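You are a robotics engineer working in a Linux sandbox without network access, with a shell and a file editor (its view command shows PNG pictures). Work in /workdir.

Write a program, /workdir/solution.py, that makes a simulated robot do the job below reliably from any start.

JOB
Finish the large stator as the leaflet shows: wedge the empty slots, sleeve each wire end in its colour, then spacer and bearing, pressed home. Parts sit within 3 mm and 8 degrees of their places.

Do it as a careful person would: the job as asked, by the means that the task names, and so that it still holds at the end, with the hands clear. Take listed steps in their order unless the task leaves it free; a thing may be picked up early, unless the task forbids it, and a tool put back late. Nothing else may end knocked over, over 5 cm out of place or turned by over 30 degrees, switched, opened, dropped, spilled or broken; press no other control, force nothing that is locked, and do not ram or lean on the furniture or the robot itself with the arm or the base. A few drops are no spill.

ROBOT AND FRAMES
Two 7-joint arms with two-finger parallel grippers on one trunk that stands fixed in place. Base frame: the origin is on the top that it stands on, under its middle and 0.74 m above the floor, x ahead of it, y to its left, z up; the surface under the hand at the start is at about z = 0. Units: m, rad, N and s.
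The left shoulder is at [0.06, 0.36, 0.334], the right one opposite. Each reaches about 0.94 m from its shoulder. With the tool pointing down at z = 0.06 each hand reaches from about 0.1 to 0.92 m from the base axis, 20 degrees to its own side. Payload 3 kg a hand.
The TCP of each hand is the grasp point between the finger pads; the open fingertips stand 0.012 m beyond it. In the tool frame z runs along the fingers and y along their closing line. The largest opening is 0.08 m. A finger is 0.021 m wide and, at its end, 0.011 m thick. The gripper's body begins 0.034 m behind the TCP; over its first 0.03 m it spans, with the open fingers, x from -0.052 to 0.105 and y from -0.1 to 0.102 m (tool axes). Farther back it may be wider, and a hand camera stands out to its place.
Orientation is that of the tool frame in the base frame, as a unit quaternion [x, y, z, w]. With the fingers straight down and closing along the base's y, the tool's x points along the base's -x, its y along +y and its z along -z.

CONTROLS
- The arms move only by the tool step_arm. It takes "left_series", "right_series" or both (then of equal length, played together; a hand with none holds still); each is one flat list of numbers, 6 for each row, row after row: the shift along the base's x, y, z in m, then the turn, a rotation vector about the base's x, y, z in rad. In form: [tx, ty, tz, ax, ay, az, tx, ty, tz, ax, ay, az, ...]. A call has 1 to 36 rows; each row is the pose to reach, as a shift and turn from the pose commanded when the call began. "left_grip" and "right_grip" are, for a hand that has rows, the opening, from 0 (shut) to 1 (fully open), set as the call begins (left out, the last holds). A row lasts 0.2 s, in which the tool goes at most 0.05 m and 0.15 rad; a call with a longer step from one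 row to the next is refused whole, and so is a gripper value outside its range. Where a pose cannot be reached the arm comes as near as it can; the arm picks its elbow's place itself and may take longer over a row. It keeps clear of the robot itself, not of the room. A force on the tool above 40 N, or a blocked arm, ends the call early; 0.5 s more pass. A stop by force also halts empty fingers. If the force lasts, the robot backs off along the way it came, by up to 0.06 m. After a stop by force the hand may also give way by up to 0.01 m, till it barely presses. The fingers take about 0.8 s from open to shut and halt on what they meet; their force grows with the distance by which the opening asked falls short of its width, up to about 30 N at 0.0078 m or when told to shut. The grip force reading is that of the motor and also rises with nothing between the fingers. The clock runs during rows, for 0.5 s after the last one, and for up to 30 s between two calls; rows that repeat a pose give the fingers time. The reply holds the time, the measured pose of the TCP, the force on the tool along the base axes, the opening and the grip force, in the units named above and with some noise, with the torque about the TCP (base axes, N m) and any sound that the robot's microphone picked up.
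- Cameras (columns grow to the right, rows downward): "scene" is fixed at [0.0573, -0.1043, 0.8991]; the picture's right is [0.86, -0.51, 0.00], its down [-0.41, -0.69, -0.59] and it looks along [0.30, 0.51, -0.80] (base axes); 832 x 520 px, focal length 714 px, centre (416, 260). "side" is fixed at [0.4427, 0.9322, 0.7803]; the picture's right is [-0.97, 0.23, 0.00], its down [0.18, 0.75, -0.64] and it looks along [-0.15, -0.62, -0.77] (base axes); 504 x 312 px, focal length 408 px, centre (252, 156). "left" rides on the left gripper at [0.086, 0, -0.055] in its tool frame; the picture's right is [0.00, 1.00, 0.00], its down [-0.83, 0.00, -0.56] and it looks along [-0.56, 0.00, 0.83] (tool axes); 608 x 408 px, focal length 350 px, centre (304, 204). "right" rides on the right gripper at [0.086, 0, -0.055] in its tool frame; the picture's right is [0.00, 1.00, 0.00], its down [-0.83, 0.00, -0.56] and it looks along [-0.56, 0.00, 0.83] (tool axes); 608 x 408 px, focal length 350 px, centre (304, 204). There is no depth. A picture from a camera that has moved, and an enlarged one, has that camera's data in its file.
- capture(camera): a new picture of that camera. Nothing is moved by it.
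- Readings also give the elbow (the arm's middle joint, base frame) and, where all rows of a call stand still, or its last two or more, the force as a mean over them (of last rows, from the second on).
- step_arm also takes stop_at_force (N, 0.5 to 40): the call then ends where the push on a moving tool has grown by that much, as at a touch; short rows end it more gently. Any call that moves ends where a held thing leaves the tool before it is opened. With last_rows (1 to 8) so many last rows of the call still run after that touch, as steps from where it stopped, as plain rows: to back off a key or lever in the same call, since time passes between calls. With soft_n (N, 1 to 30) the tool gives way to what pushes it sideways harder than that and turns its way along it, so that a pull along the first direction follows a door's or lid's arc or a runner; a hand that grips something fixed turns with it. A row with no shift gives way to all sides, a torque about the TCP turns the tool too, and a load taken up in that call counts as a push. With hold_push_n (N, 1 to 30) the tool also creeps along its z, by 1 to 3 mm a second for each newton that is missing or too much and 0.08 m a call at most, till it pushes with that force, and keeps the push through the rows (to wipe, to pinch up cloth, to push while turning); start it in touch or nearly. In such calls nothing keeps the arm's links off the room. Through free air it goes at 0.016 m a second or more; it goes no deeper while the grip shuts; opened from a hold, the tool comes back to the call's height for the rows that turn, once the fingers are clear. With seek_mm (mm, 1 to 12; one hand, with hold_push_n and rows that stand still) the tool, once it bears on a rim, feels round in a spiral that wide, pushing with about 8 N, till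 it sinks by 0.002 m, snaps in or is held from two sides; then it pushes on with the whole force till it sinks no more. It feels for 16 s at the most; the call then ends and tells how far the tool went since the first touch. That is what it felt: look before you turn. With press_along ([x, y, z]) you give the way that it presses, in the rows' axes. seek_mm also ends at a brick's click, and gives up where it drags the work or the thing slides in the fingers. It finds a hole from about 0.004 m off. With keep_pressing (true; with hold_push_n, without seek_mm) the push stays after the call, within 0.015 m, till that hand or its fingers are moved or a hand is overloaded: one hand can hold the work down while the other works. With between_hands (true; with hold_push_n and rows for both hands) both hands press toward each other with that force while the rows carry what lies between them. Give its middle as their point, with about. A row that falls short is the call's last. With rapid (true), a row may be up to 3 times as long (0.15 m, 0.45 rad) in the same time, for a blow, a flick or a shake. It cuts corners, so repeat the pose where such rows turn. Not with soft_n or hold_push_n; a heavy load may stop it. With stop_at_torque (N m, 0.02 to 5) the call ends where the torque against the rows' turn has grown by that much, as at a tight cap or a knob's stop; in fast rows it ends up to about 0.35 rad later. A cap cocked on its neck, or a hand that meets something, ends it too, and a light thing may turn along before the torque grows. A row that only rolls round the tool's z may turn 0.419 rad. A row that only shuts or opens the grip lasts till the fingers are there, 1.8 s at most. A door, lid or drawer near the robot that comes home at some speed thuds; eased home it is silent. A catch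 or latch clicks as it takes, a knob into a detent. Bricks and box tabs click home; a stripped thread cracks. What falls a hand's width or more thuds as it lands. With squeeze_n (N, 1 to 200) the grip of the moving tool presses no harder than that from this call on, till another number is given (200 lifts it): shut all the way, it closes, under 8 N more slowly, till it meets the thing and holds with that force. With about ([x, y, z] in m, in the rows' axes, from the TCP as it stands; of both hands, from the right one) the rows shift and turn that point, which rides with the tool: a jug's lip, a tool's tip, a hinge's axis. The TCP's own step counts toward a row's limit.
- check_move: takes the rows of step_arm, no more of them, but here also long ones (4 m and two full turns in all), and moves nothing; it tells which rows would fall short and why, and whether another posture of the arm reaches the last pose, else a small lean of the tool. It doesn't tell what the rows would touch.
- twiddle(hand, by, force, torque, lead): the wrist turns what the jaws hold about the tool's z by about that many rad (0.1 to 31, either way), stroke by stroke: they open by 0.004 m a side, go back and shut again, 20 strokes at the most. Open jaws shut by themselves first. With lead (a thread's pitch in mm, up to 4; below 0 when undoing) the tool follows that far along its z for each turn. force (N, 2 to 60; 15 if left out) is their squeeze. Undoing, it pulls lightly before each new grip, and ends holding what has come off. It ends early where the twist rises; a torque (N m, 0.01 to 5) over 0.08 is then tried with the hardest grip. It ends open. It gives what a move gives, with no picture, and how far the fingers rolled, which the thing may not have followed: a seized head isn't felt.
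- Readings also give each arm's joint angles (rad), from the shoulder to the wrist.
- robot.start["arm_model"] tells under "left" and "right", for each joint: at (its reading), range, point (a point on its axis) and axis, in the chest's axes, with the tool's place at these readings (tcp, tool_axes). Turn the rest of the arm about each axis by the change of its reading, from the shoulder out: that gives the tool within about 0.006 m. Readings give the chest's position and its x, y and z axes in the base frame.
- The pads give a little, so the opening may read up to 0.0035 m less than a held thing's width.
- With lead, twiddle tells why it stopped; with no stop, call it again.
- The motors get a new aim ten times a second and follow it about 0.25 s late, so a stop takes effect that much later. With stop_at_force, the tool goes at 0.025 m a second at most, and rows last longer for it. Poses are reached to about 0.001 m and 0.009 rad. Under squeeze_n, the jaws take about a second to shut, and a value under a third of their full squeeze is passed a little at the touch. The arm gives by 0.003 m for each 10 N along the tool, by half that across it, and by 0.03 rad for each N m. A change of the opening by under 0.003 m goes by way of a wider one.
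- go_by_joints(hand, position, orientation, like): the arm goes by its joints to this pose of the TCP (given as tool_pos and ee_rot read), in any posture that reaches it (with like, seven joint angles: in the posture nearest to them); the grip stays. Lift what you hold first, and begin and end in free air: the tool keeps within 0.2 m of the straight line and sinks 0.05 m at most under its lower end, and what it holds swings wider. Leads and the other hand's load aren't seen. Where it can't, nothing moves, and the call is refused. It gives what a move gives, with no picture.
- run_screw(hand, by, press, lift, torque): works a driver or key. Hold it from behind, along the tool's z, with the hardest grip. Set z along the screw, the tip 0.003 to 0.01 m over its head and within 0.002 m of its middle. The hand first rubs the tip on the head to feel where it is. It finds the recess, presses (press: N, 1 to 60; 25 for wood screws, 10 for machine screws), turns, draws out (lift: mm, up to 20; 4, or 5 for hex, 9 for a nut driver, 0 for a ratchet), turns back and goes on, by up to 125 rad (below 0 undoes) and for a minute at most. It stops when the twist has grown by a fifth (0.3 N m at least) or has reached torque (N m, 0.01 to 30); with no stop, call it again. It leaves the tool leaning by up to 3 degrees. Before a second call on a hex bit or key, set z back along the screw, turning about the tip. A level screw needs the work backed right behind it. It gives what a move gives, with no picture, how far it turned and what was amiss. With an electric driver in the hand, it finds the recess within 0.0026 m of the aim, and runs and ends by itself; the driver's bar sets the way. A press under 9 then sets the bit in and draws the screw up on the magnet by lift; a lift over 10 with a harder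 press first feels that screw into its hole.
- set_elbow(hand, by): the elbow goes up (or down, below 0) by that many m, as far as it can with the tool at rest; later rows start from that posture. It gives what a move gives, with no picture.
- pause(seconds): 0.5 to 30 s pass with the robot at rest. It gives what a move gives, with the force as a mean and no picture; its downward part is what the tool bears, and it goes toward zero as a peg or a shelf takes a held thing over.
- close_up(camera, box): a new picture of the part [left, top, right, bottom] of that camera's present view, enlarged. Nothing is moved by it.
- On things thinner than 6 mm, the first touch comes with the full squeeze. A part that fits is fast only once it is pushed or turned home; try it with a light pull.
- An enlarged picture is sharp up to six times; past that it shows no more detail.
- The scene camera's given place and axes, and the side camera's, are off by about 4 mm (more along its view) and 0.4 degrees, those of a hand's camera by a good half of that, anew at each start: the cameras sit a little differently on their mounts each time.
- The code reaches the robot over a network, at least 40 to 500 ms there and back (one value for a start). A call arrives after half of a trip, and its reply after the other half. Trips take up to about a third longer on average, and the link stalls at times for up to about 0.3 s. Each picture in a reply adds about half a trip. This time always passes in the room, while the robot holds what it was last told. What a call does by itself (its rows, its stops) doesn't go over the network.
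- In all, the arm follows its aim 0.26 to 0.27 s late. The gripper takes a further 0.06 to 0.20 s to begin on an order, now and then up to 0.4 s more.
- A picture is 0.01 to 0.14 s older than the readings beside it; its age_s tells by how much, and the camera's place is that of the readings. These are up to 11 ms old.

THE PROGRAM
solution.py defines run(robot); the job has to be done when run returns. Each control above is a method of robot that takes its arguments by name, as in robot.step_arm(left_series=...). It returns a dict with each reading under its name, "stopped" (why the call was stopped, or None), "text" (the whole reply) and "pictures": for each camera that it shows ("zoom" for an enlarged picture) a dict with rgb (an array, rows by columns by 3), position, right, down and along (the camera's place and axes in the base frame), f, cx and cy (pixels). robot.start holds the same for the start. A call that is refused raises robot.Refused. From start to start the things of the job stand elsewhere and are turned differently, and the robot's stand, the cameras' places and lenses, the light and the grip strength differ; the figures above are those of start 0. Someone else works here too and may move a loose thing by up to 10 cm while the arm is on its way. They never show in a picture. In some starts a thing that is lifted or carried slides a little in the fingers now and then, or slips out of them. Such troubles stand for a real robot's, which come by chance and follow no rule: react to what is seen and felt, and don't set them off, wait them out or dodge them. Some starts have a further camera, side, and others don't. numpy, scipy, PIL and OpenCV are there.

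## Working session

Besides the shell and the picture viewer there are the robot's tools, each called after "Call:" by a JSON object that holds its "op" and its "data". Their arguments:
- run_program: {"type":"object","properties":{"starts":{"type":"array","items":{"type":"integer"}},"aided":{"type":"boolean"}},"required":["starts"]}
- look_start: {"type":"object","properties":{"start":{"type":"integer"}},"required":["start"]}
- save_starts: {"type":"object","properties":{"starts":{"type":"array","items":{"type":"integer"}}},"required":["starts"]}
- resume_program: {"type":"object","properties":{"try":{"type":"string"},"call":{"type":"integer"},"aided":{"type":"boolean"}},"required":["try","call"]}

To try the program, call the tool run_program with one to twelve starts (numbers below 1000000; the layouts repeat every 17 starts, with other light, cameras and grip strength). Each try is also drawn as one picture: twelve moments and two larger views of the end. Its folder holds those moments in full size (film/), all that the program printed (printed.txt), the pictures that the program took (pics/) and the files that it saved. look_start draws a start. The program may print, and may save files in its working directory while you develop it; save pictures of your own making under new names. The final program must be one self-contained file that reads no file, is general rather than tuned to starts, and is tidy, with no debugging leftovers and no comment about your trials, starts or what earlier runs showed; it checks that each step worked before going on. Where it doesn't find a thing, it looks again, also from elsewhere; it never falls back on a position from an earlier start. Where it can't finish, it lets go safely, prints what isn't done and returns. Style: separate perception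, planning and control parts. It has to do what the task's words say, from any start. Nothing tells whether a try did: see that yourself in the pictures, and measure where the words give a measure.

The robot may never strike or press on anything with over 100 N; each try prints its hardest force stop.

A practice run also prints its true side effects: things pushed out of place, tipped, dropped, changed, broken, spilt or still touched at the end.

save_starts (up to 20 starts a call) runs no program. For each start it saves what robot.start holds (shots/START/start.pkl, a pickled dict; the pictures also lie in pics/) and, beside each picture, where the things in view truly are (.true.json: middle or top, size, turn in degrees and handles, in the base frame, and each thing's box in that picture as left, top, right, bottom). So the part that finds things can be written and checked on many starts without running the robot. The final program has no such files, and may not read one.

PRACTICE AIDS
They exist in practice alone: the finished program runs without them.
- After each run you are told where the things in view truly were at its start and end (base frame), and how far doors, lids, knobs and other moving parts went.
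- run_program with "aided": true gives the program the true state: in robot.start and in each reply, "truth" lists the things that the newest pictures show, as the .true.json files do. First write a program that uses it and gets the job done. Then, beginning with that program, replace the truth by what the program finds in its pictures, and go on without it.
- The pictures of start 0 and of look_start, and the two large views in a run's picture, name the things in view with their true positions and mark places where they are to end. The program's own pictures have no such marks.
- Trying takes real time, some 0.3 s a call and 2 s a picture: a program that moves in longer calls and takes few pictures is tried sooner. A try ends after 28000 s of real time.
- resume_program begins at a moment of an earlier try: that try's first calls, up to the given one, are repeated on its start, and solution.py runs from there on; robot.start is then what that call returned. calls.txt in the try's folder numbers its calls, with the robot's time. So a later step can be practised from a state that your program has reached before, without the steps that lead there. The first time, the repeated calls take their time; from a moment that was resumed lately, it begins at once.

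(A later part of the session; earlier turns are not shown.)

```bash
cd /workdir; wc -l src/*.py; cat dev/b.sh dev/lf.sh
```

```text
  192 src/00_head.py
  250 src/10_picture.py
  166 src/20_find.py
  175 src/25_measure.py
  539 src/30_plan.py
  150 src/40_control.py
  370 src/50_job.py
   69 src/90_debug.py
 1911 total
#!/bin/bash
# dev/b.sh [python lines appended]
cd /workdir; cat src/*.py > solution.py; for a in "$@"; do echo "$a" >> solution.py; done; python3 -m py_compile solution.py && echo built
#!/bin/bash
# filtered full log: dev/lf.sh run [extra exclude]
grep -v -E "^  seat |^  stator |^collars|^stator score|^calibrate|^survey|lying\?|loose 1|T .* rack${2:+|$2}" /workdir/runs/$1/log.txt | sed 's/array//g; s/stopped in row/row/; s/the commanded pose.*one//; s/  */ /g; s/\[ /[/g; s/ ,/,/g; s/ \]/]/g' | cut -c1-${W:-170}
```

```bash
cd /workdir; cat src/00_head.py src/10_picture.py
```

```text
"""Finish the large stator: wedges, then sleeves, then spacer and bearing.

Perception finds the things by colour from above and measures them by their
edges from close by.  Planning picks hand, grasp and arm posture for each part.
Control moves the arms, and the job at the end ties the three together.

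Units are m, rad and N.  A pose is a 4 x 4 matrix in the base frame.
"""
from collections import Counter
from dataclasses import dataclass, field, replace
from itertools import permutations

import cv2
import numpy as np
from scipy.optimize import least_squares
from scipy.sparse.csgraph import dijkstra
from scipy.spatial.distance import cdist
from scipy.spatial.transform import Rotation

MM = 1e-3
DEG = np.pi / 180
HANDS = ('left', 'right')


class Setback(Exception):
    """A step did not work; the message tells what was seen or felt."""


class Slip(Setback):
    """The held part has left the fingers."""


# ==========================================================================
# Geometry and the things of the job
# ==========================================================================

def pose(place=(0, 0, 0), axes=np.eye(3)):
    result = np.eye(4)
    result[:3, :3], result[:3, 3] = axes, place
    return result


def shift(x=0.0, y=0.0, z=0.0):
    return pose((x, y, z))


def turn(x=0.0, y=0.0, z=0.0):
    return pose(axes=Rotation.from_rotvec([x, y, z]).as_matrix())


def nudge(step):
    """The pose for a shift and a rotation vector, six numbers in all."""
    return shift(*step[:3]) @ turn(*step[3:6])


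def rotation_between(old, new):
    return Rotation.from_matrix(new[..., :3, :3] @ np.swapaxes(old[..., :3, :3], -1, -2)).as_rotvec()


def carried(frame, points):
    return points @ frame[:3, :3].T + frame[:3, 3]


def yawed(frame, yaw):
    """The frame turned about the upright through its origin."""
    return pose(frame[:3, 3], turn(z=yaw)[:3, :3] @ frame[:3, :3])


def squared(frame, direction):
    """The frame turned about its origin so that the nearest of its axes lies along the direction."""
    cosines = direction @ frame[:3, :3]
    nearest = np.abs(cosines).argmax()
    correction = Rotation.align_vectors([direction], [frame[:3, nearest] * np.sign(cosines[nearest])])[0]
    return pose(frame[:3, 3], correction.as_matrix() @ frame[:3, :3])


def grid(*axes):
    return np.stack(np.meshgrid(*axes, indexing='ij'), -1).reshape(-1, len(axes))


def span(reach, step):
    count = round(reach / step)
    return np.arange(-count, count + 1) * step


@dataclass(frozen=True)
class Shape:
    """A kind of part.  Its frame lies in its top face, with z up and y along its width."""
    name: str
    length: float
    width: float
    thickness: float
    bore: float
    bevel: float       # of its rims, or the length of a wedge's point
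    stored: float      # height of its top where it waits
    hold: float        # the TCP grips it this far above its top
    radius: float      # of its seat, from the stator's axis
    entry: float       # height at which its foot meets the seat
    caught: float      # with its foot this far in, the seat guides it
    release: float     # height of its top when it is let go
    home: float        # height of its top when it is home
    straddle: float    # opening of the fingertips that press it home


WEDGE = Shape('wedge', *np.array([28, 11.4, 3.2, 0, 3.5, 34, 3, 55.5, 68, 4.5, 90, 73, 0]) * MM)
SLEEVE = Shape('sleeve', *np.array([32, 6.6, 6.6, 3.4, 0, 46, -2, 36, 115, 8, 110, 110, 4.5]) * MM)
SPACER = Shape('spacer', *np.array([12, 22, 22, 12.4, 0.75, 12, 3, 0, 113.3, 1.2, 95, 89, 16]) * MM)
BEARING = Shape('bearing', *np.array([10, 32, 32, 12.2, 0.5, 10, 4.5, 0, 113.3, 1.2, 103, 99, 16]) * MM)
RINGS = (SPACER, BEARING)
SLEEVE_COLOURS = ('black', 'red', 'yellow', 'blue')

STATOR_RADIUS, RIM_TOP, WINDING_TOP, COLLAR_TOP = np.array([62.5, 65, 74, 77.5]) * MM
SLOT_ANGLES = np.arange(12) * 30 * DEG
WIRE_ANGLES = (45 + 90 * np.arange(4)) * DEG
NEST_DEPTH, NEST_WIDTH, NEST_TOP = np.array([114, 148, 6.5]) * MM
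RACK_LENGTH, RACK_WIDTH, RACK_TOP, PEG_TOP = np.array([160, 44, 16, 28]) * MM
RACK_STATIONS = np.array([-60, -20, 20, 60]) * MM
LEAFLET_WIDTH, LEAFLET_HEIGHT, LEAFLET_LEAN, LEAFLET_DEPTH = 0.42, 0.265, 0.138, 0.193


def box_round(frame, shape, margin=0.0):
    """The corners of a box round a part at this pose."""
    x, y = shape.thickness / 2 + margin, shape.width / 2 + margin
    return carried(frame, grid([-x, x], [-y, y], [-shape.length - margin, margin]))


def box_distance(u, v, half_u, half_v):
    return np.maximum(np.abs(u) - half_u, np.abs(v) - half_v)


def gap(one, other):
    """The level distance between two poses."""
    return np.linalg.norm(one[:2, 3] - other[:2, 3])


@dataclass(eq=False)
class Part:
    shape: Shape
    colour: str
    pose: np.ndarray

    @property
    def upright(self):
        return abs(self.pose[2, 2]) > 0.7

    @property
    def plain(self):
        """How far down a wedge is plain to see: the foot of one that stands is in the rack or in the shade."""
        return WEDGE.stored - RACK_TOP if self.upright else WEDGE.length

    @property
    def middle(self):
        return self.pose @ shift(z=-self.shape.length / 2)


@dataclass(eq=False)
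class Seat:
    """A place on the stator that wants a part.  It is 'empty', or the part is 'on' it, or 'home'."""
    shape: Shape
    colour: str
    angle: float
    state: str = 'empty'

    def pose(self, stator, top):
        return stator @ turn(z=self.angle) @ shift(self.shape.radius, 0, top)

    def __str__(self):
        if self.shape is WEDGE:
            return f'wedge at {self.angle / DEG:.0f} degrees'
        return f'{self.colour} {self.shape.name}'


@dataclass
class Scene:
    """What is known of the table.  The frames of stator, leaflet and racks lie in its top."""
    stator: np.ndarray = None
    leaflet: np.ndarray = None
    racks: list = field(default_factory=list)
    parts: list = field(default_factory=list)
    seats: list = field(default_factory=list)
    spots: list = field(default_factory=list)

    def ground(self, points):
        """The height of the table, nest, rack or stator under these points."""
        x, y, _ = np.moveaxis(carried(np.linalg.inv(self.stator), points), -1, 0)
        height = NEST_TOP * (box_distance(x, y, NEST_DEPTH / 2, NEST_WIDTH / 2) < 0)
        for rack in self.racks:
            u, v, _ = np.moveaxis(carried(np.linalg.inv(rack), points), -1, 0)
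            height = np.where(box_distance(u, v, RACK_LENGTH / 2, RACK_WIDTH / 2) < 0, RACK_TOP, height)
        return np.where(np.hypot(x, y) < STATOR_RADIUS, WINDING_TOP, height)


# ==========================================================================
# Perception: pictures, colours and edges
# ==========================================================================

# Limits of log(red / green) and log(blue / green) in white light.
TINTS = {
    'table': ((-0.40, -0.36), (-0.08, -0.06)),
    'wood': ((0.10, -0.72), (0.46, -0.26)),
    'copper': ((0.42, -0.70), (0.95, -0.08)),
    'brass': ((-0.15, -1.80), (0.36, -0.36)),
    'steel': ((-0.08, -0.16), (0.20, 0.14)),
    'white': ((-0.08, -0.27), (0.22, 0.14)),
    'black': ((-0.15, -0.32), (0.30, 0.20)),
    'red': ((0.72, -0.90), (4.00, 0.40)),
    'yellow': ((-0.05, -4.00), (0.50, -0.76)),
    'blue': ((-3.00, 0.24), (0.16, 3.00)),
}
TABLE_TINT = np.array([-0.18, -0.19])
GLARE = 225


def camera_pose(data):
    axes = np.array([data['right'], data['down'], data['along']]).T
    return pose(data['position'], Rotation.from_matrix(axes).as_matrix())


def tint_of(rgb):
    level = np.log(np.maximum(rgb, 0) + 4)
    return level[..., [0, 2]] - level[..., [1]]


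class Picture:
    """A picture with its camera.  The mount corrects the camera's given pose."""

    def __init__(self, data, mount=np.eye(4), cast=np.zeros(2)):
        self.rgb = cv2.GaussianBlur(np.asarray(data['rgb'], np.float32), (0, 0), 0.8)
        self.given = camera_pose(data)
        self.camera = self.given @ mount
        self.focal = data['f']
        self.centre = np.array([data['cx'], data['cy']]) - 0.5
        self.cast = cast
        self.brightness = np.median(self.rgb[::8, ::8].max(-1))
        self.tensors = {}

    def project(self, points):
        local = (points - self.camera[:3, 3]) @ self.camera[:3, :3]
        return self.centre + self.focal * local[..., :2] / np.maximum(local[..., 2:], MM)

    def scale(self, points):
        """Pixels per metre at these points."""
        return self.focal / np.maximum((points - self.camera[:3, 3]) @ self.camera[:3, 2], MM)

    def shows(self, points, border=2):
        pixels = self.project(points)
        return ((pixels >= border) & (pixels < np.array(self.rgb.shape[1::-1]) - border)).all(-1)

    def sample(self, image, points):
        pixels = np.atleast_2d(self.project(points)).astype(np.float32)
        pixels = pixels.reshape(-1, *pixels.shape[-2:])
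        values = cv2.remap(image, pixels[..., 0], pixels[..., 1], cv2.INTER_LINEAR)
        return values.reshape(points.shape[:-1] + image.shape[2:])

    def balance(self):
        """Take the colour cast from the green table, which fills most of an overview."""
        tint = tint_of(self.rgb[::4, ::4]).reshape(-1, 2)
        green = (tint < [-0.03, 0.03]).all(1)
        self.cast = np.median(tint[green if green.any() else ~green], 0) - TABLE_TINT

    def is_colour(self, colour, points):
        """For each point, 1 where the picture shows this colour there, else 0."""
        rgb = self.sample(self.rgb, points)
        tint, (low, high) = tint_of(rgb) - self.cast, TINTS[colour]
        found = ((tint > low) & (tint < high)).all(-1)
        if colour == 'black':
            level = rgb.max(-1) / self.brightness
            found = (found & (level < 0.72)) | ((level < 0.3) & (np.abs(tint) < 0.4).all(-1))
        if colour in ('white', 'steel'):
            found = (found & (rgb.max(-1) > 0.5 * self.brightness)) | (rgb.min(-1) > GLARE)
        if colour == 'brass':
            found |= rgb[..., :2].min(-1) > 0.8 * GLARE
        return (found & self.shows(points)).astype(np.float32)

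    def normals(self, edges):
        pixels = self.project(edges[:, :3])
        along = self.project(edges[:, :3] + 0.1 * MM * edges[:, 3:]) - pixels
        along /= np.linalg.norm(along, axis=1, keepdims=True) + 1e-12
        return pixels, along, along[:, ::-1] * [-1, 1]

    def tensor(self, blur):
        """The products of the picture's gradients, blurred over that many pixels."""
        if blur not in self.tensors:
            gx, gy = cv2.Sobel(self.rgb, -1, 1, 0) / 8, cv2.Sobel(self.rgb, -1, 0, 1) / 8
            products = np.dstack([(gx * gx).sum(2), (gx * gy).sum(2), (gy * gy).sum(2)])
            self.tensors[blur] = cv2.GaussianBlur(products, (0, 0), blur)
        return self.tensors[blur]

    def edge_scores(self, edges, offsets, blur):
        """How well the picture's edges run along the model's, from -1 to 1, at each offset."""
        tensor = self.tensor(max(0.7, round(2 * blur * np.median(self.scale(edges[:, :3]))) / 2))
        nx, ny = self.normals(edges)[2].T
        xx, xy, yy = np.moveaxis(self.sample(tensor, edges[None, :, :3] + offsets[:, None]), -1, 0)
        across = xx * nx * nx + 2 * xy * nx * ny + yy * ny * ny
        return ((2 * across - xx - yy) / (xx + yy + 20)).mean(1)

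    def find_edges(self, edges, reach):
        """The strongest edge across each model edge: which were found, their pixels and normals."""
        pixels, along, across = self.normals(edges)
        radius = np.ceil(np.clip(reach * np.median(self.scale(edges[:, :3])), 2, 60))
        steps, profile = span(radius + 1, 0.5), 0
        for aside in (-1.5, 0, 1.5):
            at = (pixels[:, None] + steps[:, None] * across[:, None] + aside * along[:, None]).astype(np.float32)
            profile = profile + cv2.remap(self.rgb, at[..., 0], at[..., 1], cv2.INTER_CUBIC) / 3
        slope = np.linalg.norm(profile[:, 2:] - profile[:, :-2], axis=2)
        peak = slope.argmax(1)
        inner = np.clip(peak, 1, slope.shape[1] - 2)
        before, top, after = (slope[np.arange(len(peak)), inner + k] for k in (-1, 0, 1))
        offset = steps[inner + 1] + 0.25 * (before - after) / np.minimum(before - 2 * top + after, -1e-6)
        found = self.shows(edges[:, :3], radius + 3) & (peak == inner) & (top > 4)
        return found, (pixels + offset[:, None] * across)[found], across[found]


# Edge models are rows of a point and the edge's direction there.

def line(start, end, count=6):
    start, end = np.array(start, float), np.array(end, float)
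    points = start + np.linspace(0.15, 0.85, count)[:, None] * (end - start)
    return np.c_[points, np.tile((end - start) / np.linalg.norm(end - start), (count, 1))]


def arc(centre, radius, count=24, first=0.0, last=2 * np.pi):
    angle = np.linspace(first, last, count, endpoint=False)
    cos, sin, zero = np.cos(angle), np.sin(angle), np.zeros(count)
    return np.c_[np.array(centre) + radius * np.c_[cos, sin, zero], -sin, cos, zero]


def rectangle(x, half_x, half_y, z):
    return np.vstack([line((x + s * half_x, -half_y, z), (x + s * half_x, half_y, z)) for s in (-1, 1)]
                     + [line((x - half_x, s * half_y, z), (x + half_x, s * half_y, z), 3) for s in (-1, 1)])


def placed(frame, edges):
    return np.c_[carried(frame, edges[:, :3]), edges[:, 3:] @ frame[:3, :3].T]


def stator_edges():
    """The rim, the wedges that it comes with, the liners of the other slots, and the collars."""
    rim = arc((0, 0, RIM_TOP), STATOR_RADIUS, 8, 5 * DEG, 28 * DEG)
    wedge = rectangle(WEDGE.radius, 1.62 * MM, 5.8 * MM, WEDGE.home)
    slit = [line((58.5 * MM, y, RIM_TOP), (62 * MM, y, RIM_TOP), 3) for y in (-1.46 * MM, 1.46 * MM)]
    liner = np.vstack([rectangle(52.1 * MM, 1.5 * MM, 6.17 * MM, WEDGE.entry)] + slit)
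    collar = arc((SLEEVE.radius, 0, COLLAR_TOP), 4.97 * MM)
    return np.vstack([placed(turn(z=a), np.vstack([rim, wedge if k % 3 else liner]))
                      for k, a in enumerate(SLOT_ANGLES)] + [placed(turn(z=a), collar) for a in WIRE_ANGLES])


def wedge_edges(eye, depth):
    """The outline of a wedge as seen from the eye (in its frame).  Where it is sunk in, its top counts too."""
    x, y = WEDGE.thickness / 2, WEDGE.width / 2
    corners = grid([-x, x], [-y, y], [0, -min(depth, WEDGE.length - WEDGE.bevel)])
    if depth == WEDGE.length:
        corners = np.vstack([corners, grid([-0.65 * MM, 0.65 * MM], [-4.2 * MM, 4.2 * MM], [-depth])])
    sight = (corners - eye) @ np.linalg.svd([corners.mean(0) - eye])[2].T
    flat = np.float32(sight[:, 1:] / sight[:, :1] * np.linalg.norm(eye))
    hull = cv2.convexHull(flat, returnPoints=False).ravel()
    sides = [(a, b) for a, b in zip(hull, np.roll(hull, 1)) if depth == WEDGE.length or corners[a, 2] != corners[b, 2]]
    edges = [line(corners[a], corners[b], int(np.clip(np.linalg.norm(flat[a] - flat[b]) / MM, 2, 12))) for a, b in sides]
    return np.vstack(edges if depth == WEDGE.length else edges + [rectangle(0, x, y, 0)])


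def tube_edges(shape, eye):
    """The edges of a sleeve or ring that show from the eye (in its frame)."""
    outer, inner, bevel = shape.width / 2, shape.bore / 2, shape.bevel
    off_axis, near = np.linalg.norm(eye[:2]), np.arctan2(eye[1], eye[0])
    aside = np.arccos(outer / max(off_axis, 1.01 * outer))
    front, back = (near - aside, near + aside), (near + aside, near - aside + 2 * np.pi)
    inset = bevel * (eye[2] < off_axis)      # seen from low down, the flat faces hide the bevels
    edges = [arc((0, 0, -bevel), outer, 18, *front), arc((0, 0, bevel - inset - shape.length), outer - inset, 14, *front)]
    if eye[2] > 0:
        edges += [arc((0, 0, inset - bevel), outer - inset, 18, *back),
                  arc((0, 0, inset - bevel), inner + inset, 12, *front), arc((0, 0, -bevel), inner, 12, *back)]
    count = int(np.clip(shape.length / outer * 3, 4, 16))
    flanks = [(outer * np.cos(angle), outer * np.sin(angle)) for angle in front]
    return np.vstack(edges + [line((*flank, -bevel), (*flank, bevel - shape.length), count) for flank in flanks])


def edge_score(picture, edges):
    return picture.edge_scores(edges, np.zeros((1, 3)), 0.15 * MM)[0]


def fit_edges(pictures, model, sigma, reaches, first=0.0):
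    """The numbers, with a prior of that sigma about zero, that lay model(numbers, picture) on the edges."""
    sigma = np.asarray(sigma)
    numbers = np.zeros(len(sigma)) + first
    for reach in reaches:
        targets = [picture.find_edges(model(numbers, picture), reach) for picture in pictures]

        def gaps(trial):
            result = []
            for picture, (found, pixels, across) in zip(pictures, targets):
                points = model(trial, picture)[found, :3]
                result.append(((picture.project(points) - pixels) * across).sum(1) / picture.scale(points))
            return np.concatenate(result)

        gap = gaps(numbers)
        slopes = np.array([(gaps(numbers + 1e-5 * unit) - gap) / 1e-5 for unit in np.eye(len(sigma))]).T
        step = np.zeros(len(sigma))
        for _ in range(8):
            left = gap + slopes @ step
            weight = 1 / (1 + (left / max(reach / 5, 0.08 * MM)) ** 2) / (0.2 * MM) ** 2
            step -= np.linalg.solve(slopes.T @ (slopes * weight[:, None]) + np.diag(sigma ** -2),
                                    slopes.T @ (weight * left) + (numbers + step) / sigma ** 2)
        numbers = numbers + step
    return numbers


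# Views map pictures to the edges, in a thing's own frame, that each should show of it.

def views_of(pictures, shape, frame, depth=WEDGE.length):
    """The edges that a part at this pose would show in each picture.  A wedge shows down to that depth."""
    eyes = {picture: carried(np.linalg.inv(frame), picture.camera[:3, 3]) for picture in pictures}
    return {picture: wedge_edges(eye, depth) if shape is WEDGE else tube_edges(shape, eye)
            for picture, eye in eyes.items()}


def best(candidates):
    """Of (score, thing) pairs, the one with the highest score."""
    return max(candidates, key=lambda candidate: candidate[0])


def search_shifts(views, frame, offsets, blur):
    """The best (score, pose) among these shifts of the frame."""
    scores = np.mean([picture.edge_scores(placed(frame, edges), offsets, blur) for picture, edges in views.items()], 0)
    return scores.max(), shift(*offsets[scores.argmax()]) @ frame


def search_level(views, frame, reach, step, yaws=(0.0,)):
    """The best (score, pose) among level shifts and turns of the frame."""
    offsets = grid(span(reach, step), span(reach, step), [0.0])
    return best(search_shifts(views, yawed(frame, yaw), offsets, 0.4 * step) for yaw in yaws)


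def refine(views, frame, sigma, reaches=(1.2 * MM, 0.8 * MM, 0.5 * MM, 0.4 * MM)):
    """The (score, pose) after a fit with these priors: for shifts in the base's axes, and turns in the frame's."""
    def moved(numbers):
        return shift(*numbers[:3]) @ frame @ turn(*numbers[3:])

    fitted = moved(fit_edges(list(views), lambda numbers, picture: placed(moved(numbers), views[picture]), sigma, reaches))
    return np.mean([edge_score(picture, placed(fitted, edges)) for picture, edges in views.items()]), fitted
```

```bash
cd /workdir; cat src/20_find.py src/25_measure.py
```

```text
# ==========================================================================
# Perception: the things of the job
# ==========================================================================

FIXED = 1e-6           # the prior of a number that is not to be fitted
GOOD_STATOR = 0.35     # the least edge score of the stator
WORK_RADIUS = 0.45     # the parts are sought this far round the stator


def ring_distance(u, v, inner, outer):
    return np.abs(np.hypot(u, v) - (inner + outer) / 2) - (outer - inner) / 2


def match_shape(picture, colour, heights, distance, size, step, yaws=(0.0,), count=4, scene=None):
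    """The best places (score, pose) where a colour fills a level shape at these heights, and not its surroundings.

    distance(u, v) is the signed distance from the shape's outline; size bounds the shape.
    With a scene, the heights are those over its ground, and only the green table round the stator counts.
    """
    xs = np.arange(0.0, 0.75, step)
    ys = np.arange(-0.45, 0.90, step) if scene is None else scene.stator[1, 3] + span(WORK_RADIUS, step)
    points = grid(xs, ys, [0.0]).reshape(len(xs), len(ys), 3)
    if scene is not None:
        points[..., 2] = scene.ground(points)
    seen = np.min([picture.is_colour(colour, points + [0, 0, height]) for height in heights], 0)
    x, y = np.meshgrid(span(size + 8 * step, step), span(size + 8 * step, step), indexing='ij')
    scores, best_yaw = np.full(seen.shape, -np.inf), np.zeros(seen.shape)
    for yaw in yaws:
        away = distance(x * np.cos(yaw) + y * np.sin(yaw), y * np.cos(yaw) - x * np.sin(yaw)) / step
        inside, around = away < 0, (away > 1.5) & (away < 7)
        score = cv2.filter2D(seen, -1, inside / inside.sum() - around / around.sum(), borderType=cv2.BORDER_CONSTANT)
        best_yaw[score > scores] = yaw
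        scores = np.maximum(scores, score)
    if scene is not None:
        away = np.linalg.norm(points[..., :2] - scene.stator[:2, 3], axis=-1)
        table = np.maximum(picture.is_colour('table', points), points[..., 2] > 0)
        scores -= 0.5 * away
        scores[(away > WORK_RADIUS) | (cv2.blur(table, x.shape) < 0.25)] = -np.inf
        if scene.leaflet is not None:
            u, v, _ = np.moveaxis(carried(np.linalg.inv(scene.leaflet), points), -1, 0)
            scores[(u > 0) & (np.abs(v) < LEAFLET_WIDTH / 2)] = -np.inf
    matches = []
    for _ in range(count):
        i, j = np.unravel_index(scores.argmax(), scores.shape)
        matches.append((scores[i, j], pose(points[i, j]) @ turn(z=best_yaw[i, j])))
        scores[np.hypot(*np.meshgrid(xs - xs[i], ys - ys[j], indexing='ij')) < size] = -np.inf
    return matches


def find_stator(picture):
    """The large stator: a copper ring whose rim, wedges and collars lie as in the model."""
    matches = match_shape(picture, 'copper', [WINDING_TOP], lambda u, v: ring_distance(u, v, 24 * MM, 49 * MM),
                          50 * MM, 2 * MM)
    views = {picture: stator_edges()[::2]}
    score, frame = best(search_level(views, frame, 6 * MM, MM, span(45 * DEG, 3 * DEG)) for _, frame in matches)
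    log('stator score',round(score,2)) #DBG
    return frame if score > GOOD_STATOR else None


def find_leaflet(picture, stator):
    """The middle of the foot of the leaflet behind the stator, with x pointing into it."""
    def table_round_foot(u, v):
        inward = np.minimum(u, LEAFLET_WIDTH / 2 - np.abs(v))
        return np.where((u > 16 * MM) | (inward < -16 * MM), np.nan, inward)

    matches = match_shape(picture, 'table', [0.0], table_round_foot, LEAFLET_WIDTH / 2 + 20 * MM, 3 * MM,
                          span(40 * DEG, 1.5 * DEG), 3)
    0 and log('leaflet',[(round(s,2),f[:2,3].round(3)) for s,f in matches]) #DBG
    matches = [frame for score, frame in matches
               if score > 0.6 and carried(np.linalg.inv(frame), stator[:3, 3])[0] < -STATOR_RADIUS]
    return min(matches, key=lambda frame: gap(frame, stator), default=None)


def colour_share(picture, part):
    """The share of the part's body, or of its top if it is a ring or a standing wedge, that shows its colour."""
    shape = part.shape
    if shape in RINGS:
        points = arc((0, 0, 0), (shape.width + shape.bore) / 4)[:, :3]
    else:
        depths = np.linspace(0, 2, 3) * MM if shape is WEDGE and part.upright else np.linspace(6, 24, 7) * MM
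        points = grid([0.0], span(0.15 * shape.width, 0.15 * shape.width), -depths)
    return picture.is_colour(part.colour, carried(part.pose, points)).mean()


def find_racks(picture, stator):
    """The wooden racks round the stator, and the wedges and sleeves that stand in them."""
    matches = match_shape(picture, 'wood', [RACK_TOP - MM],
                          lambda u, v: box_distance(u, v, RACK_LENGTH / 2, RACK_WIDTH / 2),
                          RACK_LENGTH / 2 + 4 * MM, 2 * MM, np.arange(0, 180, 3) * DEG)
    0 and log('racks',[(round(s,2),f[:2,3].round(3)) for s,f in matches]) #DBG
    outline = np.vstack([line((-RACK_LENGTH / 2, s * RACK_WIDTH / 2, 0), (RACK_LENGTH / 2, s * RACK_WIDTH / 2, 0), 30)
                         for s in (-1, 1)]
                        + [line((s * RACK_LENGTH / 2, -RACK_WIDTH / 2, 0), (s * RACK_LENGTH / 2, RACK_WIDTH / 2, 0), 12)
                           for s in (-1, 1)]) + [0, 0, RACK_TOP - MM, 0, 0, 0]
    racks, parts = [], []
    for score, rack in matches:
        if score < 0.55 or not 0.09 < gap(rack, stator) < WORK_RADIUS:
            continue
        _, rack = refine({picture: outline}, rack, [3 * MM, 3 * MM, FIXED, FIXED, FIXED, 3 * DEG],
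                         (4 * MM, 3 * MM, 2 * MM))
        racks.append(rack)
        for station in RACK_STATIONS:
            guesses = [Part(shape, colour, rack @ shift(station + dx, dy, shape.stored))
                       for shape, colour in [(WEDGE, 'white')] + [(SLEEVE, colour) for colour in SLEEVE_COLOURS]
                       for dx, dy in grid(span(2 * MM, MM), span(2 * MM, 2 * MM))]
            shares = [colour_share(picture, guess) - 10 * gap(guess.pose, rack @ shift(station)) for guess in guesses]
            0 and log('  station',{c:round(max(s for s,g in zip(shares,guesses) if g.colour==c),2) for c in ('white',)+SLEEVE_COLOURS}) #DBG
            part = guesses[np.argmax(shares)]
            views = views_of([picture], part.shape, part.pose, part.plain)
            if max(shares) > 0.6 and search_level(views, part.pose, 2 * MM, 0.5 * MM)[0] > 0.42:
                parts.append(part)
    return racks, parts


def guess_upright(picture, scene, shape, colour):
    """Guesses at where a part stands on end."""
    def outline(u, v):
        if shape in RINGS:
            return ring_distance(u, v, shape.bore / 2 + 0.5 * MM, shape.width / 2 - 0.5 * MM)
        return box_distance(u, v, shape.thickness / 2, shape.width / 2)

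    heights = shape.length * np.array([1.0] if shape in RINGS else [0.15, 0.85])
    yaws = np.arange(0, 180, 30) * DEG if shape is WEDGE else (0.0,)
    matches = match_shape(picture, colour, heights, outline, max(shape.width / 2, 10 * MM), MM, yaws, 16, scene)
    return [Part(shape, colour, frame @ shift(z=shape.length)) for score, frame in matches
            if score > 0.2 and gap(frame, scene.stator) > STATOR_RADIUS]


def guess_lying(picture, scene, shape, colour):
    """Guesses at where a part lies on its side."""
    matches = match_shape(picture, colour, [shape.thickness / 2],
                          lambda u, v: box_distance(u, v, shape.length / 2, shape.width / 2),
                          max(shape.length, shape.width) / 2 + 2 * MM, MM, np.arange(0, 180, 10) * DEG, 16, scene)
    on_its_side = shift(shape.length / 2, 0, shape.thickness / 2) @ turn(y=np.pi / 2)
    return [Part(shape, colour, frame @ on_its_side) for score, frame in matches
            if score > 0.2 and gap(frame, scene.stator) > 8 * MM]


def find_ring(picture, scene, shape, colour):
    """The spacer or the bearing, if it lies flat on the bare table."""
    views = {picture: np.vstack([arc((0, 0, 0), shape.width / 2, 36), arc((0, 0, 0), shape.bore / 2, 24)])}
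    candidates = [(0.62, None)]
    for part in guess_upright(picture, scene, shape, colour):
        score, part.pose = search_level(views, part.pose, 4 * MM, 0.5 * MM)
        if not scene.ground(carried(part.pose, views[picture][:, :3])).any():
            candidates.append((score * colour_share(picture, part), part))
    return best(candidates)[1]


def find_bare_spots(picture, stator):
    """Places near the stator where a hand's breadth of the table is bare."""
    spots = grid(span(0.25, 0.05), span(0.25, 0.05), [0.0]) + stator[:3, 3] * [1, 1, 0]
    patch = grid(span(40 * MM, 4 * MM), span(40 * MM, 4 * MM), [0.0])
    return [pose(spot) for spot in spots[picture.is_colour('table', spots[:, None] + patch).mean(1) > 0.97]]


def read_overview(picture, scene):
    """Put the leaflet, racks, waiting parts and bare spots that a picture from above shows into the scene."""
    leaflet = find_leaflet(picture, scene.stator)
    scene.leaflet = scene.leaflet if leaflet is None else leaflet
    scene.racks, scene.parts = find_racks(picture, scene.stator)
    rings = [find_ring(picture, scene, SPACER, 'brass'), find_ring(picture, scene, BEARING, 'steel')]
    scene.parts += [ring for ring in rings if ring]
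    scene.spots = find_bare_spots(picture, scene.stator)


def calibrate(pictures, stator):
    """The stator's pose and the camera's mount, from pictures of the stator from several sides."""
    edges = stator_edges()
    stator = shift(z=-stator[2, 3]) @ stator
    sigma = np.array([10 * MM, 10 * MM, FIXED, FIXED, FIXED, 5 * DEG] + [3 * MM] * 3 + [0.3 * DEG] * 3)

    def model(numbers, picture):
        picture.camera = picture.given @ nudge(numbers[6:])
        return placed(stator @ nudge(numbers), edges)

    rough = [search_level({picture: edges[::2]}, stator, 9 * MM, 0.75 * MM, span(3 * DEG, 1.5 * DEG))[1]
             for picture in pictures]
    seen = [picture.project(carried(frame, edges[::10, :3])) for picture, frame in zip(pictures, rough)]

    def gaps(numbers):
        points = [model(numbers, picture)[::10, :3] for picture in pictures]
        return np.concatenate([(picture.project(at) - pixels).ravel() / picture.scale(at).mean() / (3 * MM)
                               for picture, at, pixels in zip(pictures, points, seen)] + [numbers / sigma])

    numbers = least_squares(gaps, np.zeros(12), x_scale=sigma, loss='soft_l1').x
    numbers = fit_edges(pictures, model, sigma, np.array([2, 1.5, 1, 0.7, 0.5, 0.4]) * MM, numbers)
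    score = min(edge_score(picture, model(numbers, picture)) for picture in pictures)
    log('calibrate',(numbers*1e3).round(2),[round(float(edge_score(p, model(numbers, p))),2) for p in pictures]) #DBG
    if score < GOOD_STATOR:
        raise Setback('the stator is not where it was seen')
    return stator @ nudge(numbers), nudge(numbers[6:])


def measure_stator(picture, stator):
    """The stator's pose from close by."""
    edges = stator_edges()
    edges = edges[picture.shows(placed(stator, edges)[:, :3], 8)]
    if len(edges) < 40:
        raise Setback('the stator is out of view')
    _, frame = search_level({picture: edges[::2]}, stator, 6 * MM, 0.75 * MM, span(4 * DEG, 2 * DEG))
    score, frame = refine({picture: edges}, frame, [MM, MM, 0.5 * MM, FIXED, FIXED, DEG])
    log('  stator',round(score,2),((frame-stator)[:3,3]*1e3).round(2),round(frame[2,3]*1e3,2),(rotation_between(stator,frame)/DEG).round(2)[2]) #DBG
    show('stator',picture,placed(frame,edges)) #DBG
    if score < GOOD_STATOR:
        raise Setback('the stator is not where it was seen')
    return frame


def along_sight(picture, point, aside, reach, step):
    """Shifts of a point: level ones, and up and down the picture's line of sight."""
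    sight = point - picture.camera[:3, 3]
    offsets = grid(span(aside, step), span(aside, step), span(reach, step))
    return offsets + offsets[:, 2:] * [sight[0] / sight[2], sight[1] / sight[2], 0]


def measure_part(pictures, part):
    """The pose of a part that is about to be gripped.  With a second picture its height is measured too."""
    shape, frame, depth, first = part.shape, part.pose, part.plain, len(pictures) == 1
    views = views_of(pictures, shape, frame, depth)
    if first:
        _, frame = search_level(views, frame, 7 * MM, 0.35 * MM, span(6 * DEG, 3 * DEG) if shape is WEDGE or not part.upright else (0.0,))
    else:
        _, frame = search_shifts(views, frame, along_sight(pictures[0], frame[:3, 3], 0.5 * MM, 4 * MM, 0.5 * MM), 0.3 * MM)
    if part.upright:
        turns = [FIXED] * 3 if shape in RINGS else [DEG, DEG, 2 * DEG if shape is WEDGE else FIXED]
    else:
        turns = [2 * DEG, FIXED, FIXED]
    score, frame = refine(views_of(pictures, shape, frame, depth), frame, [MM, MM, 0.05 * MM if first else MM] + turns)
    share = colour_share(pictures[0], Part(shape, part.colour, frame))
    log('  part',part.colour,round(score,2),round(share,2),((frame-part.pose)[:3,3]*1e3).round(2),(rotation_between(part.pose,frame)/DEG).round(2)) #DBG
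    show('part',pictures[-1],placed(frame,views_of(pictures,shape,frame,depth)[pictures[-1]])) #DBG
    if score * (1 + share) / 2 < 0.35:
        raise Setback('the part is not where it was seen')
    return frame


def measure_loose(pictures, guess):
    """The (score, part) that fits best near a guess.

    It may be turned, or lie end for end.  With several pictures, it may also lean, or lie nearer or
    farther along the first picture's line of sight.
    """
    shape, middle, give = guess.shape, guess.middle, FIXED if len(pictures) == 1 else 1
    if len(pictures) == 1:
        offsets, leans = grid(span(7 * MM, MM), span(7 * MM, MM), [0.0]), [0.0]
    else:
        offsets, leans = along_sight(pictures[0], middle[:3, 3], 3 * MM, 18 * MM, MM), span(36 * DEG, 12 * DEG)
    yaws = span(90 * DEG, 30 * DEG) if guess.upright and shape is not WEDGE else span(15 * DEG, 5 * DEG)

    def views_at(frame):
        return views_of(pictures, shape, frame, guess.plain)

    def fitted(flip):
        trials = [yawed(middle, yaw) @ turn(y=lean + flip) @ shift(z=shape.length / 2) for yaw in yaws for lean in leans]
        _, frame = best(search_shifts(views_at(trial), trial, offsets, 0.4 * MM) for trial in trials)
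        turns = np.where(np.abs(frame[2, :3]) > 0.7, 4 * DEG, 6 * DEG * give) * [1, 1, 1 if shape is WEDGE else FIXED]
        return refine(views_at(frame), frame, [2 * MM, 2 * MM, 2 * MM * give, *turns], np.array([1.5, 1.2, 0.8, 0.6, 0.4]) * MM)

    fits = [fitted(flip) for flip in (0, np.pi)[:1 + (shape is WEDGE and not guess.upright)]]
    score, frame = best(fits)
    part = Part(shape, guess.colour, frame)
    share = np.mean([colour_share(picture, part) for picture in pictures])
    if give==1: log('  loose',len(pictures),guess.colour,[round(s,2) for s,_ in fits],round(share,2),part.middle[:3,3].round(4),'axis',frame[:3,2].round(2),'y',frame[:3,1].round(2)) #DBG
    if give==1: [show('loose',p,placed(frame,e)) for p,e in list(views_of(pictures,shape,frame).items())[1:]] #DBG
    part.pose = levelled(part.middle) @ shift(z=shape.length / 2)
    return score * share, part


def levelled(frame):
    """The frame set quite level, if it nearly is."""
    return squared(frame, np.array([0, 0, 1])) if np.abs(frame[2, :3]).max() > np.cos(7 * DEG) else frame


def measure_held(picture, tool, shape, held, opening, touched):
    """How a part that sat like this in the tool sits there now.

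    Between the fingers it can slide along its length and, at a touch, swing about the line between the pads.
    """
    pivot = shift(*carried(held, np.array([0, 0, -min(5 * MM, shape.length / 2)])))

    def moved(slide, swing, aside=0.0, lean=0.0):
        return pivot @ shift(y=aside) @ turn(lean, swing) @ np.linalg.inv(pivot) @ held @ shift(z=slide)

    def edges_at(trial):
        edges = views_of([picture], shape, tool @ trial)[picture]
        _, y, z = carried(trial, edges[:, :3]).T
        return edges[(z > 18 * MM) | (np.abs(y) < opening / 2 - 0.4 * MM)]      # the pads hide the rest

    def fitted(slide, swing):
        edges = edges_at(moved(slide, swing))
        step = fit_edges([picture], lambda numbers, _: placed(tool @ moved(*numbers + [slide, swing, 0, 0]), edges),
                         [0.3 * MM, 2 * DEG, 0.4 * MM, 0.5 * DEG], np.array([1.0, 0.8, 0.6, 0.4]) * MM)
        found = moved(*step + [slide, swing, 0, 0])
        return edge_score(picture, placed(tool @ found, edges)), found

    slides, trials = np.arange(-6, 1, 0.4) * MM, []
    for swing in span((30 if touched else 2) * DEG, DEG):
        frame = tool @ moved(0, swing)
        scores = picture.edge_scores(placed(frame, edges_at(moved(0, swing))), slides[:, None] * frame[:3, 2], 0.2 * MM)
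        trials.append((scores.max(), (slides[scores.argmax()], swing)))
    unchanged, changed = fitted(0.0, 0.0), fitted(*best(trials)[1])
    score, found = best([unchanged, (min(changed[0] - 0.12, changed[0] / 1.3), changed[1])])
    log('  held',shape.name,touched,*[(round(s,2),((f-held)[:3,3]*1e3).round(2),(rotation_between(held,f)/DEG).round(1)) for s,f in(unchanged,changed)]) #DBG
    show('held',picture,placed(tool@found,edges_at(found))) #DBG
    if score < 0.2:
        raise Setback('the part is not seen in the fingers')
    return found


def find_seats(pictures, stator):
    """The seats in the order of the job, with each wire's colour read from its collar."""
    def share(colour, angle):
        points = carried(stator @ turn(z=angle), arc((SLEEVE.radius, 0, COLLAR_TOP), 4 * MM)[:, :3])
        return sum(picture.is_colour(colour, points).mean() for picture in pictures)

    shares = {colour: [share(colour, angle) for angle in WIRE_ANGLES] for colour in SLEEVE_COLOURS}
    log('collars',{c:np.round(s,1).tolist() for c,s in shares.items()}) #DBG
    colours = max(permutations(SLEEVE_COLOURS), key=lambda order: sum(shares[c][k] for k, c in enumerate(order)))
    return ([Seat(WEDGE, 'white', angle) for angle in SLOT_ANGLES[::3]]
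            + [Seat(SLEEVE, colour, angle) for colour, angle in zip(colours, WIRE_ANGLES)]
            + [Seat(SPACER, 'brass', 0.0), Seat(BEARING, 'steel', 0.0)])


def seat_state(pictures, stator, seat):
    """What the pictures show of a seat.  Whether a ring is home cannot be seen."""
    shape, candidates = seat.shape, []
    play = grid(span(0.6 * MM, 0.3 * MM), span(0.6 * MM, 0.3 * MM), [0.0])
    for top in np.arange(shape.home, shape.entry + shape.length - MM, 0.5 * MM):
        frame = seat.pose(stator, top)
        views = views_of(pictures, shape, frame, min(top - shape.entry, WEDGE.length))
        share = np.mean([colour_share(picture, Part(shape, seat.colour, frame)) for picture in pictures])
        score = share * search_shifts(views, frame, play, 0.15 * MM)[0]
        candidates.append((score, 'home' if top < shape.home + 1.2 * MM else 'on'))
    score, state = best((score * (1 if state == 'home' else 0.8), state) for score, state in candidates)
    log('  seat',seat,round(score,2),state) #DBG
    if score < (0.45 if shape is WEDGE else 0.2):
        return 'empty'
    return 'on' if shape in RINGS else state
```

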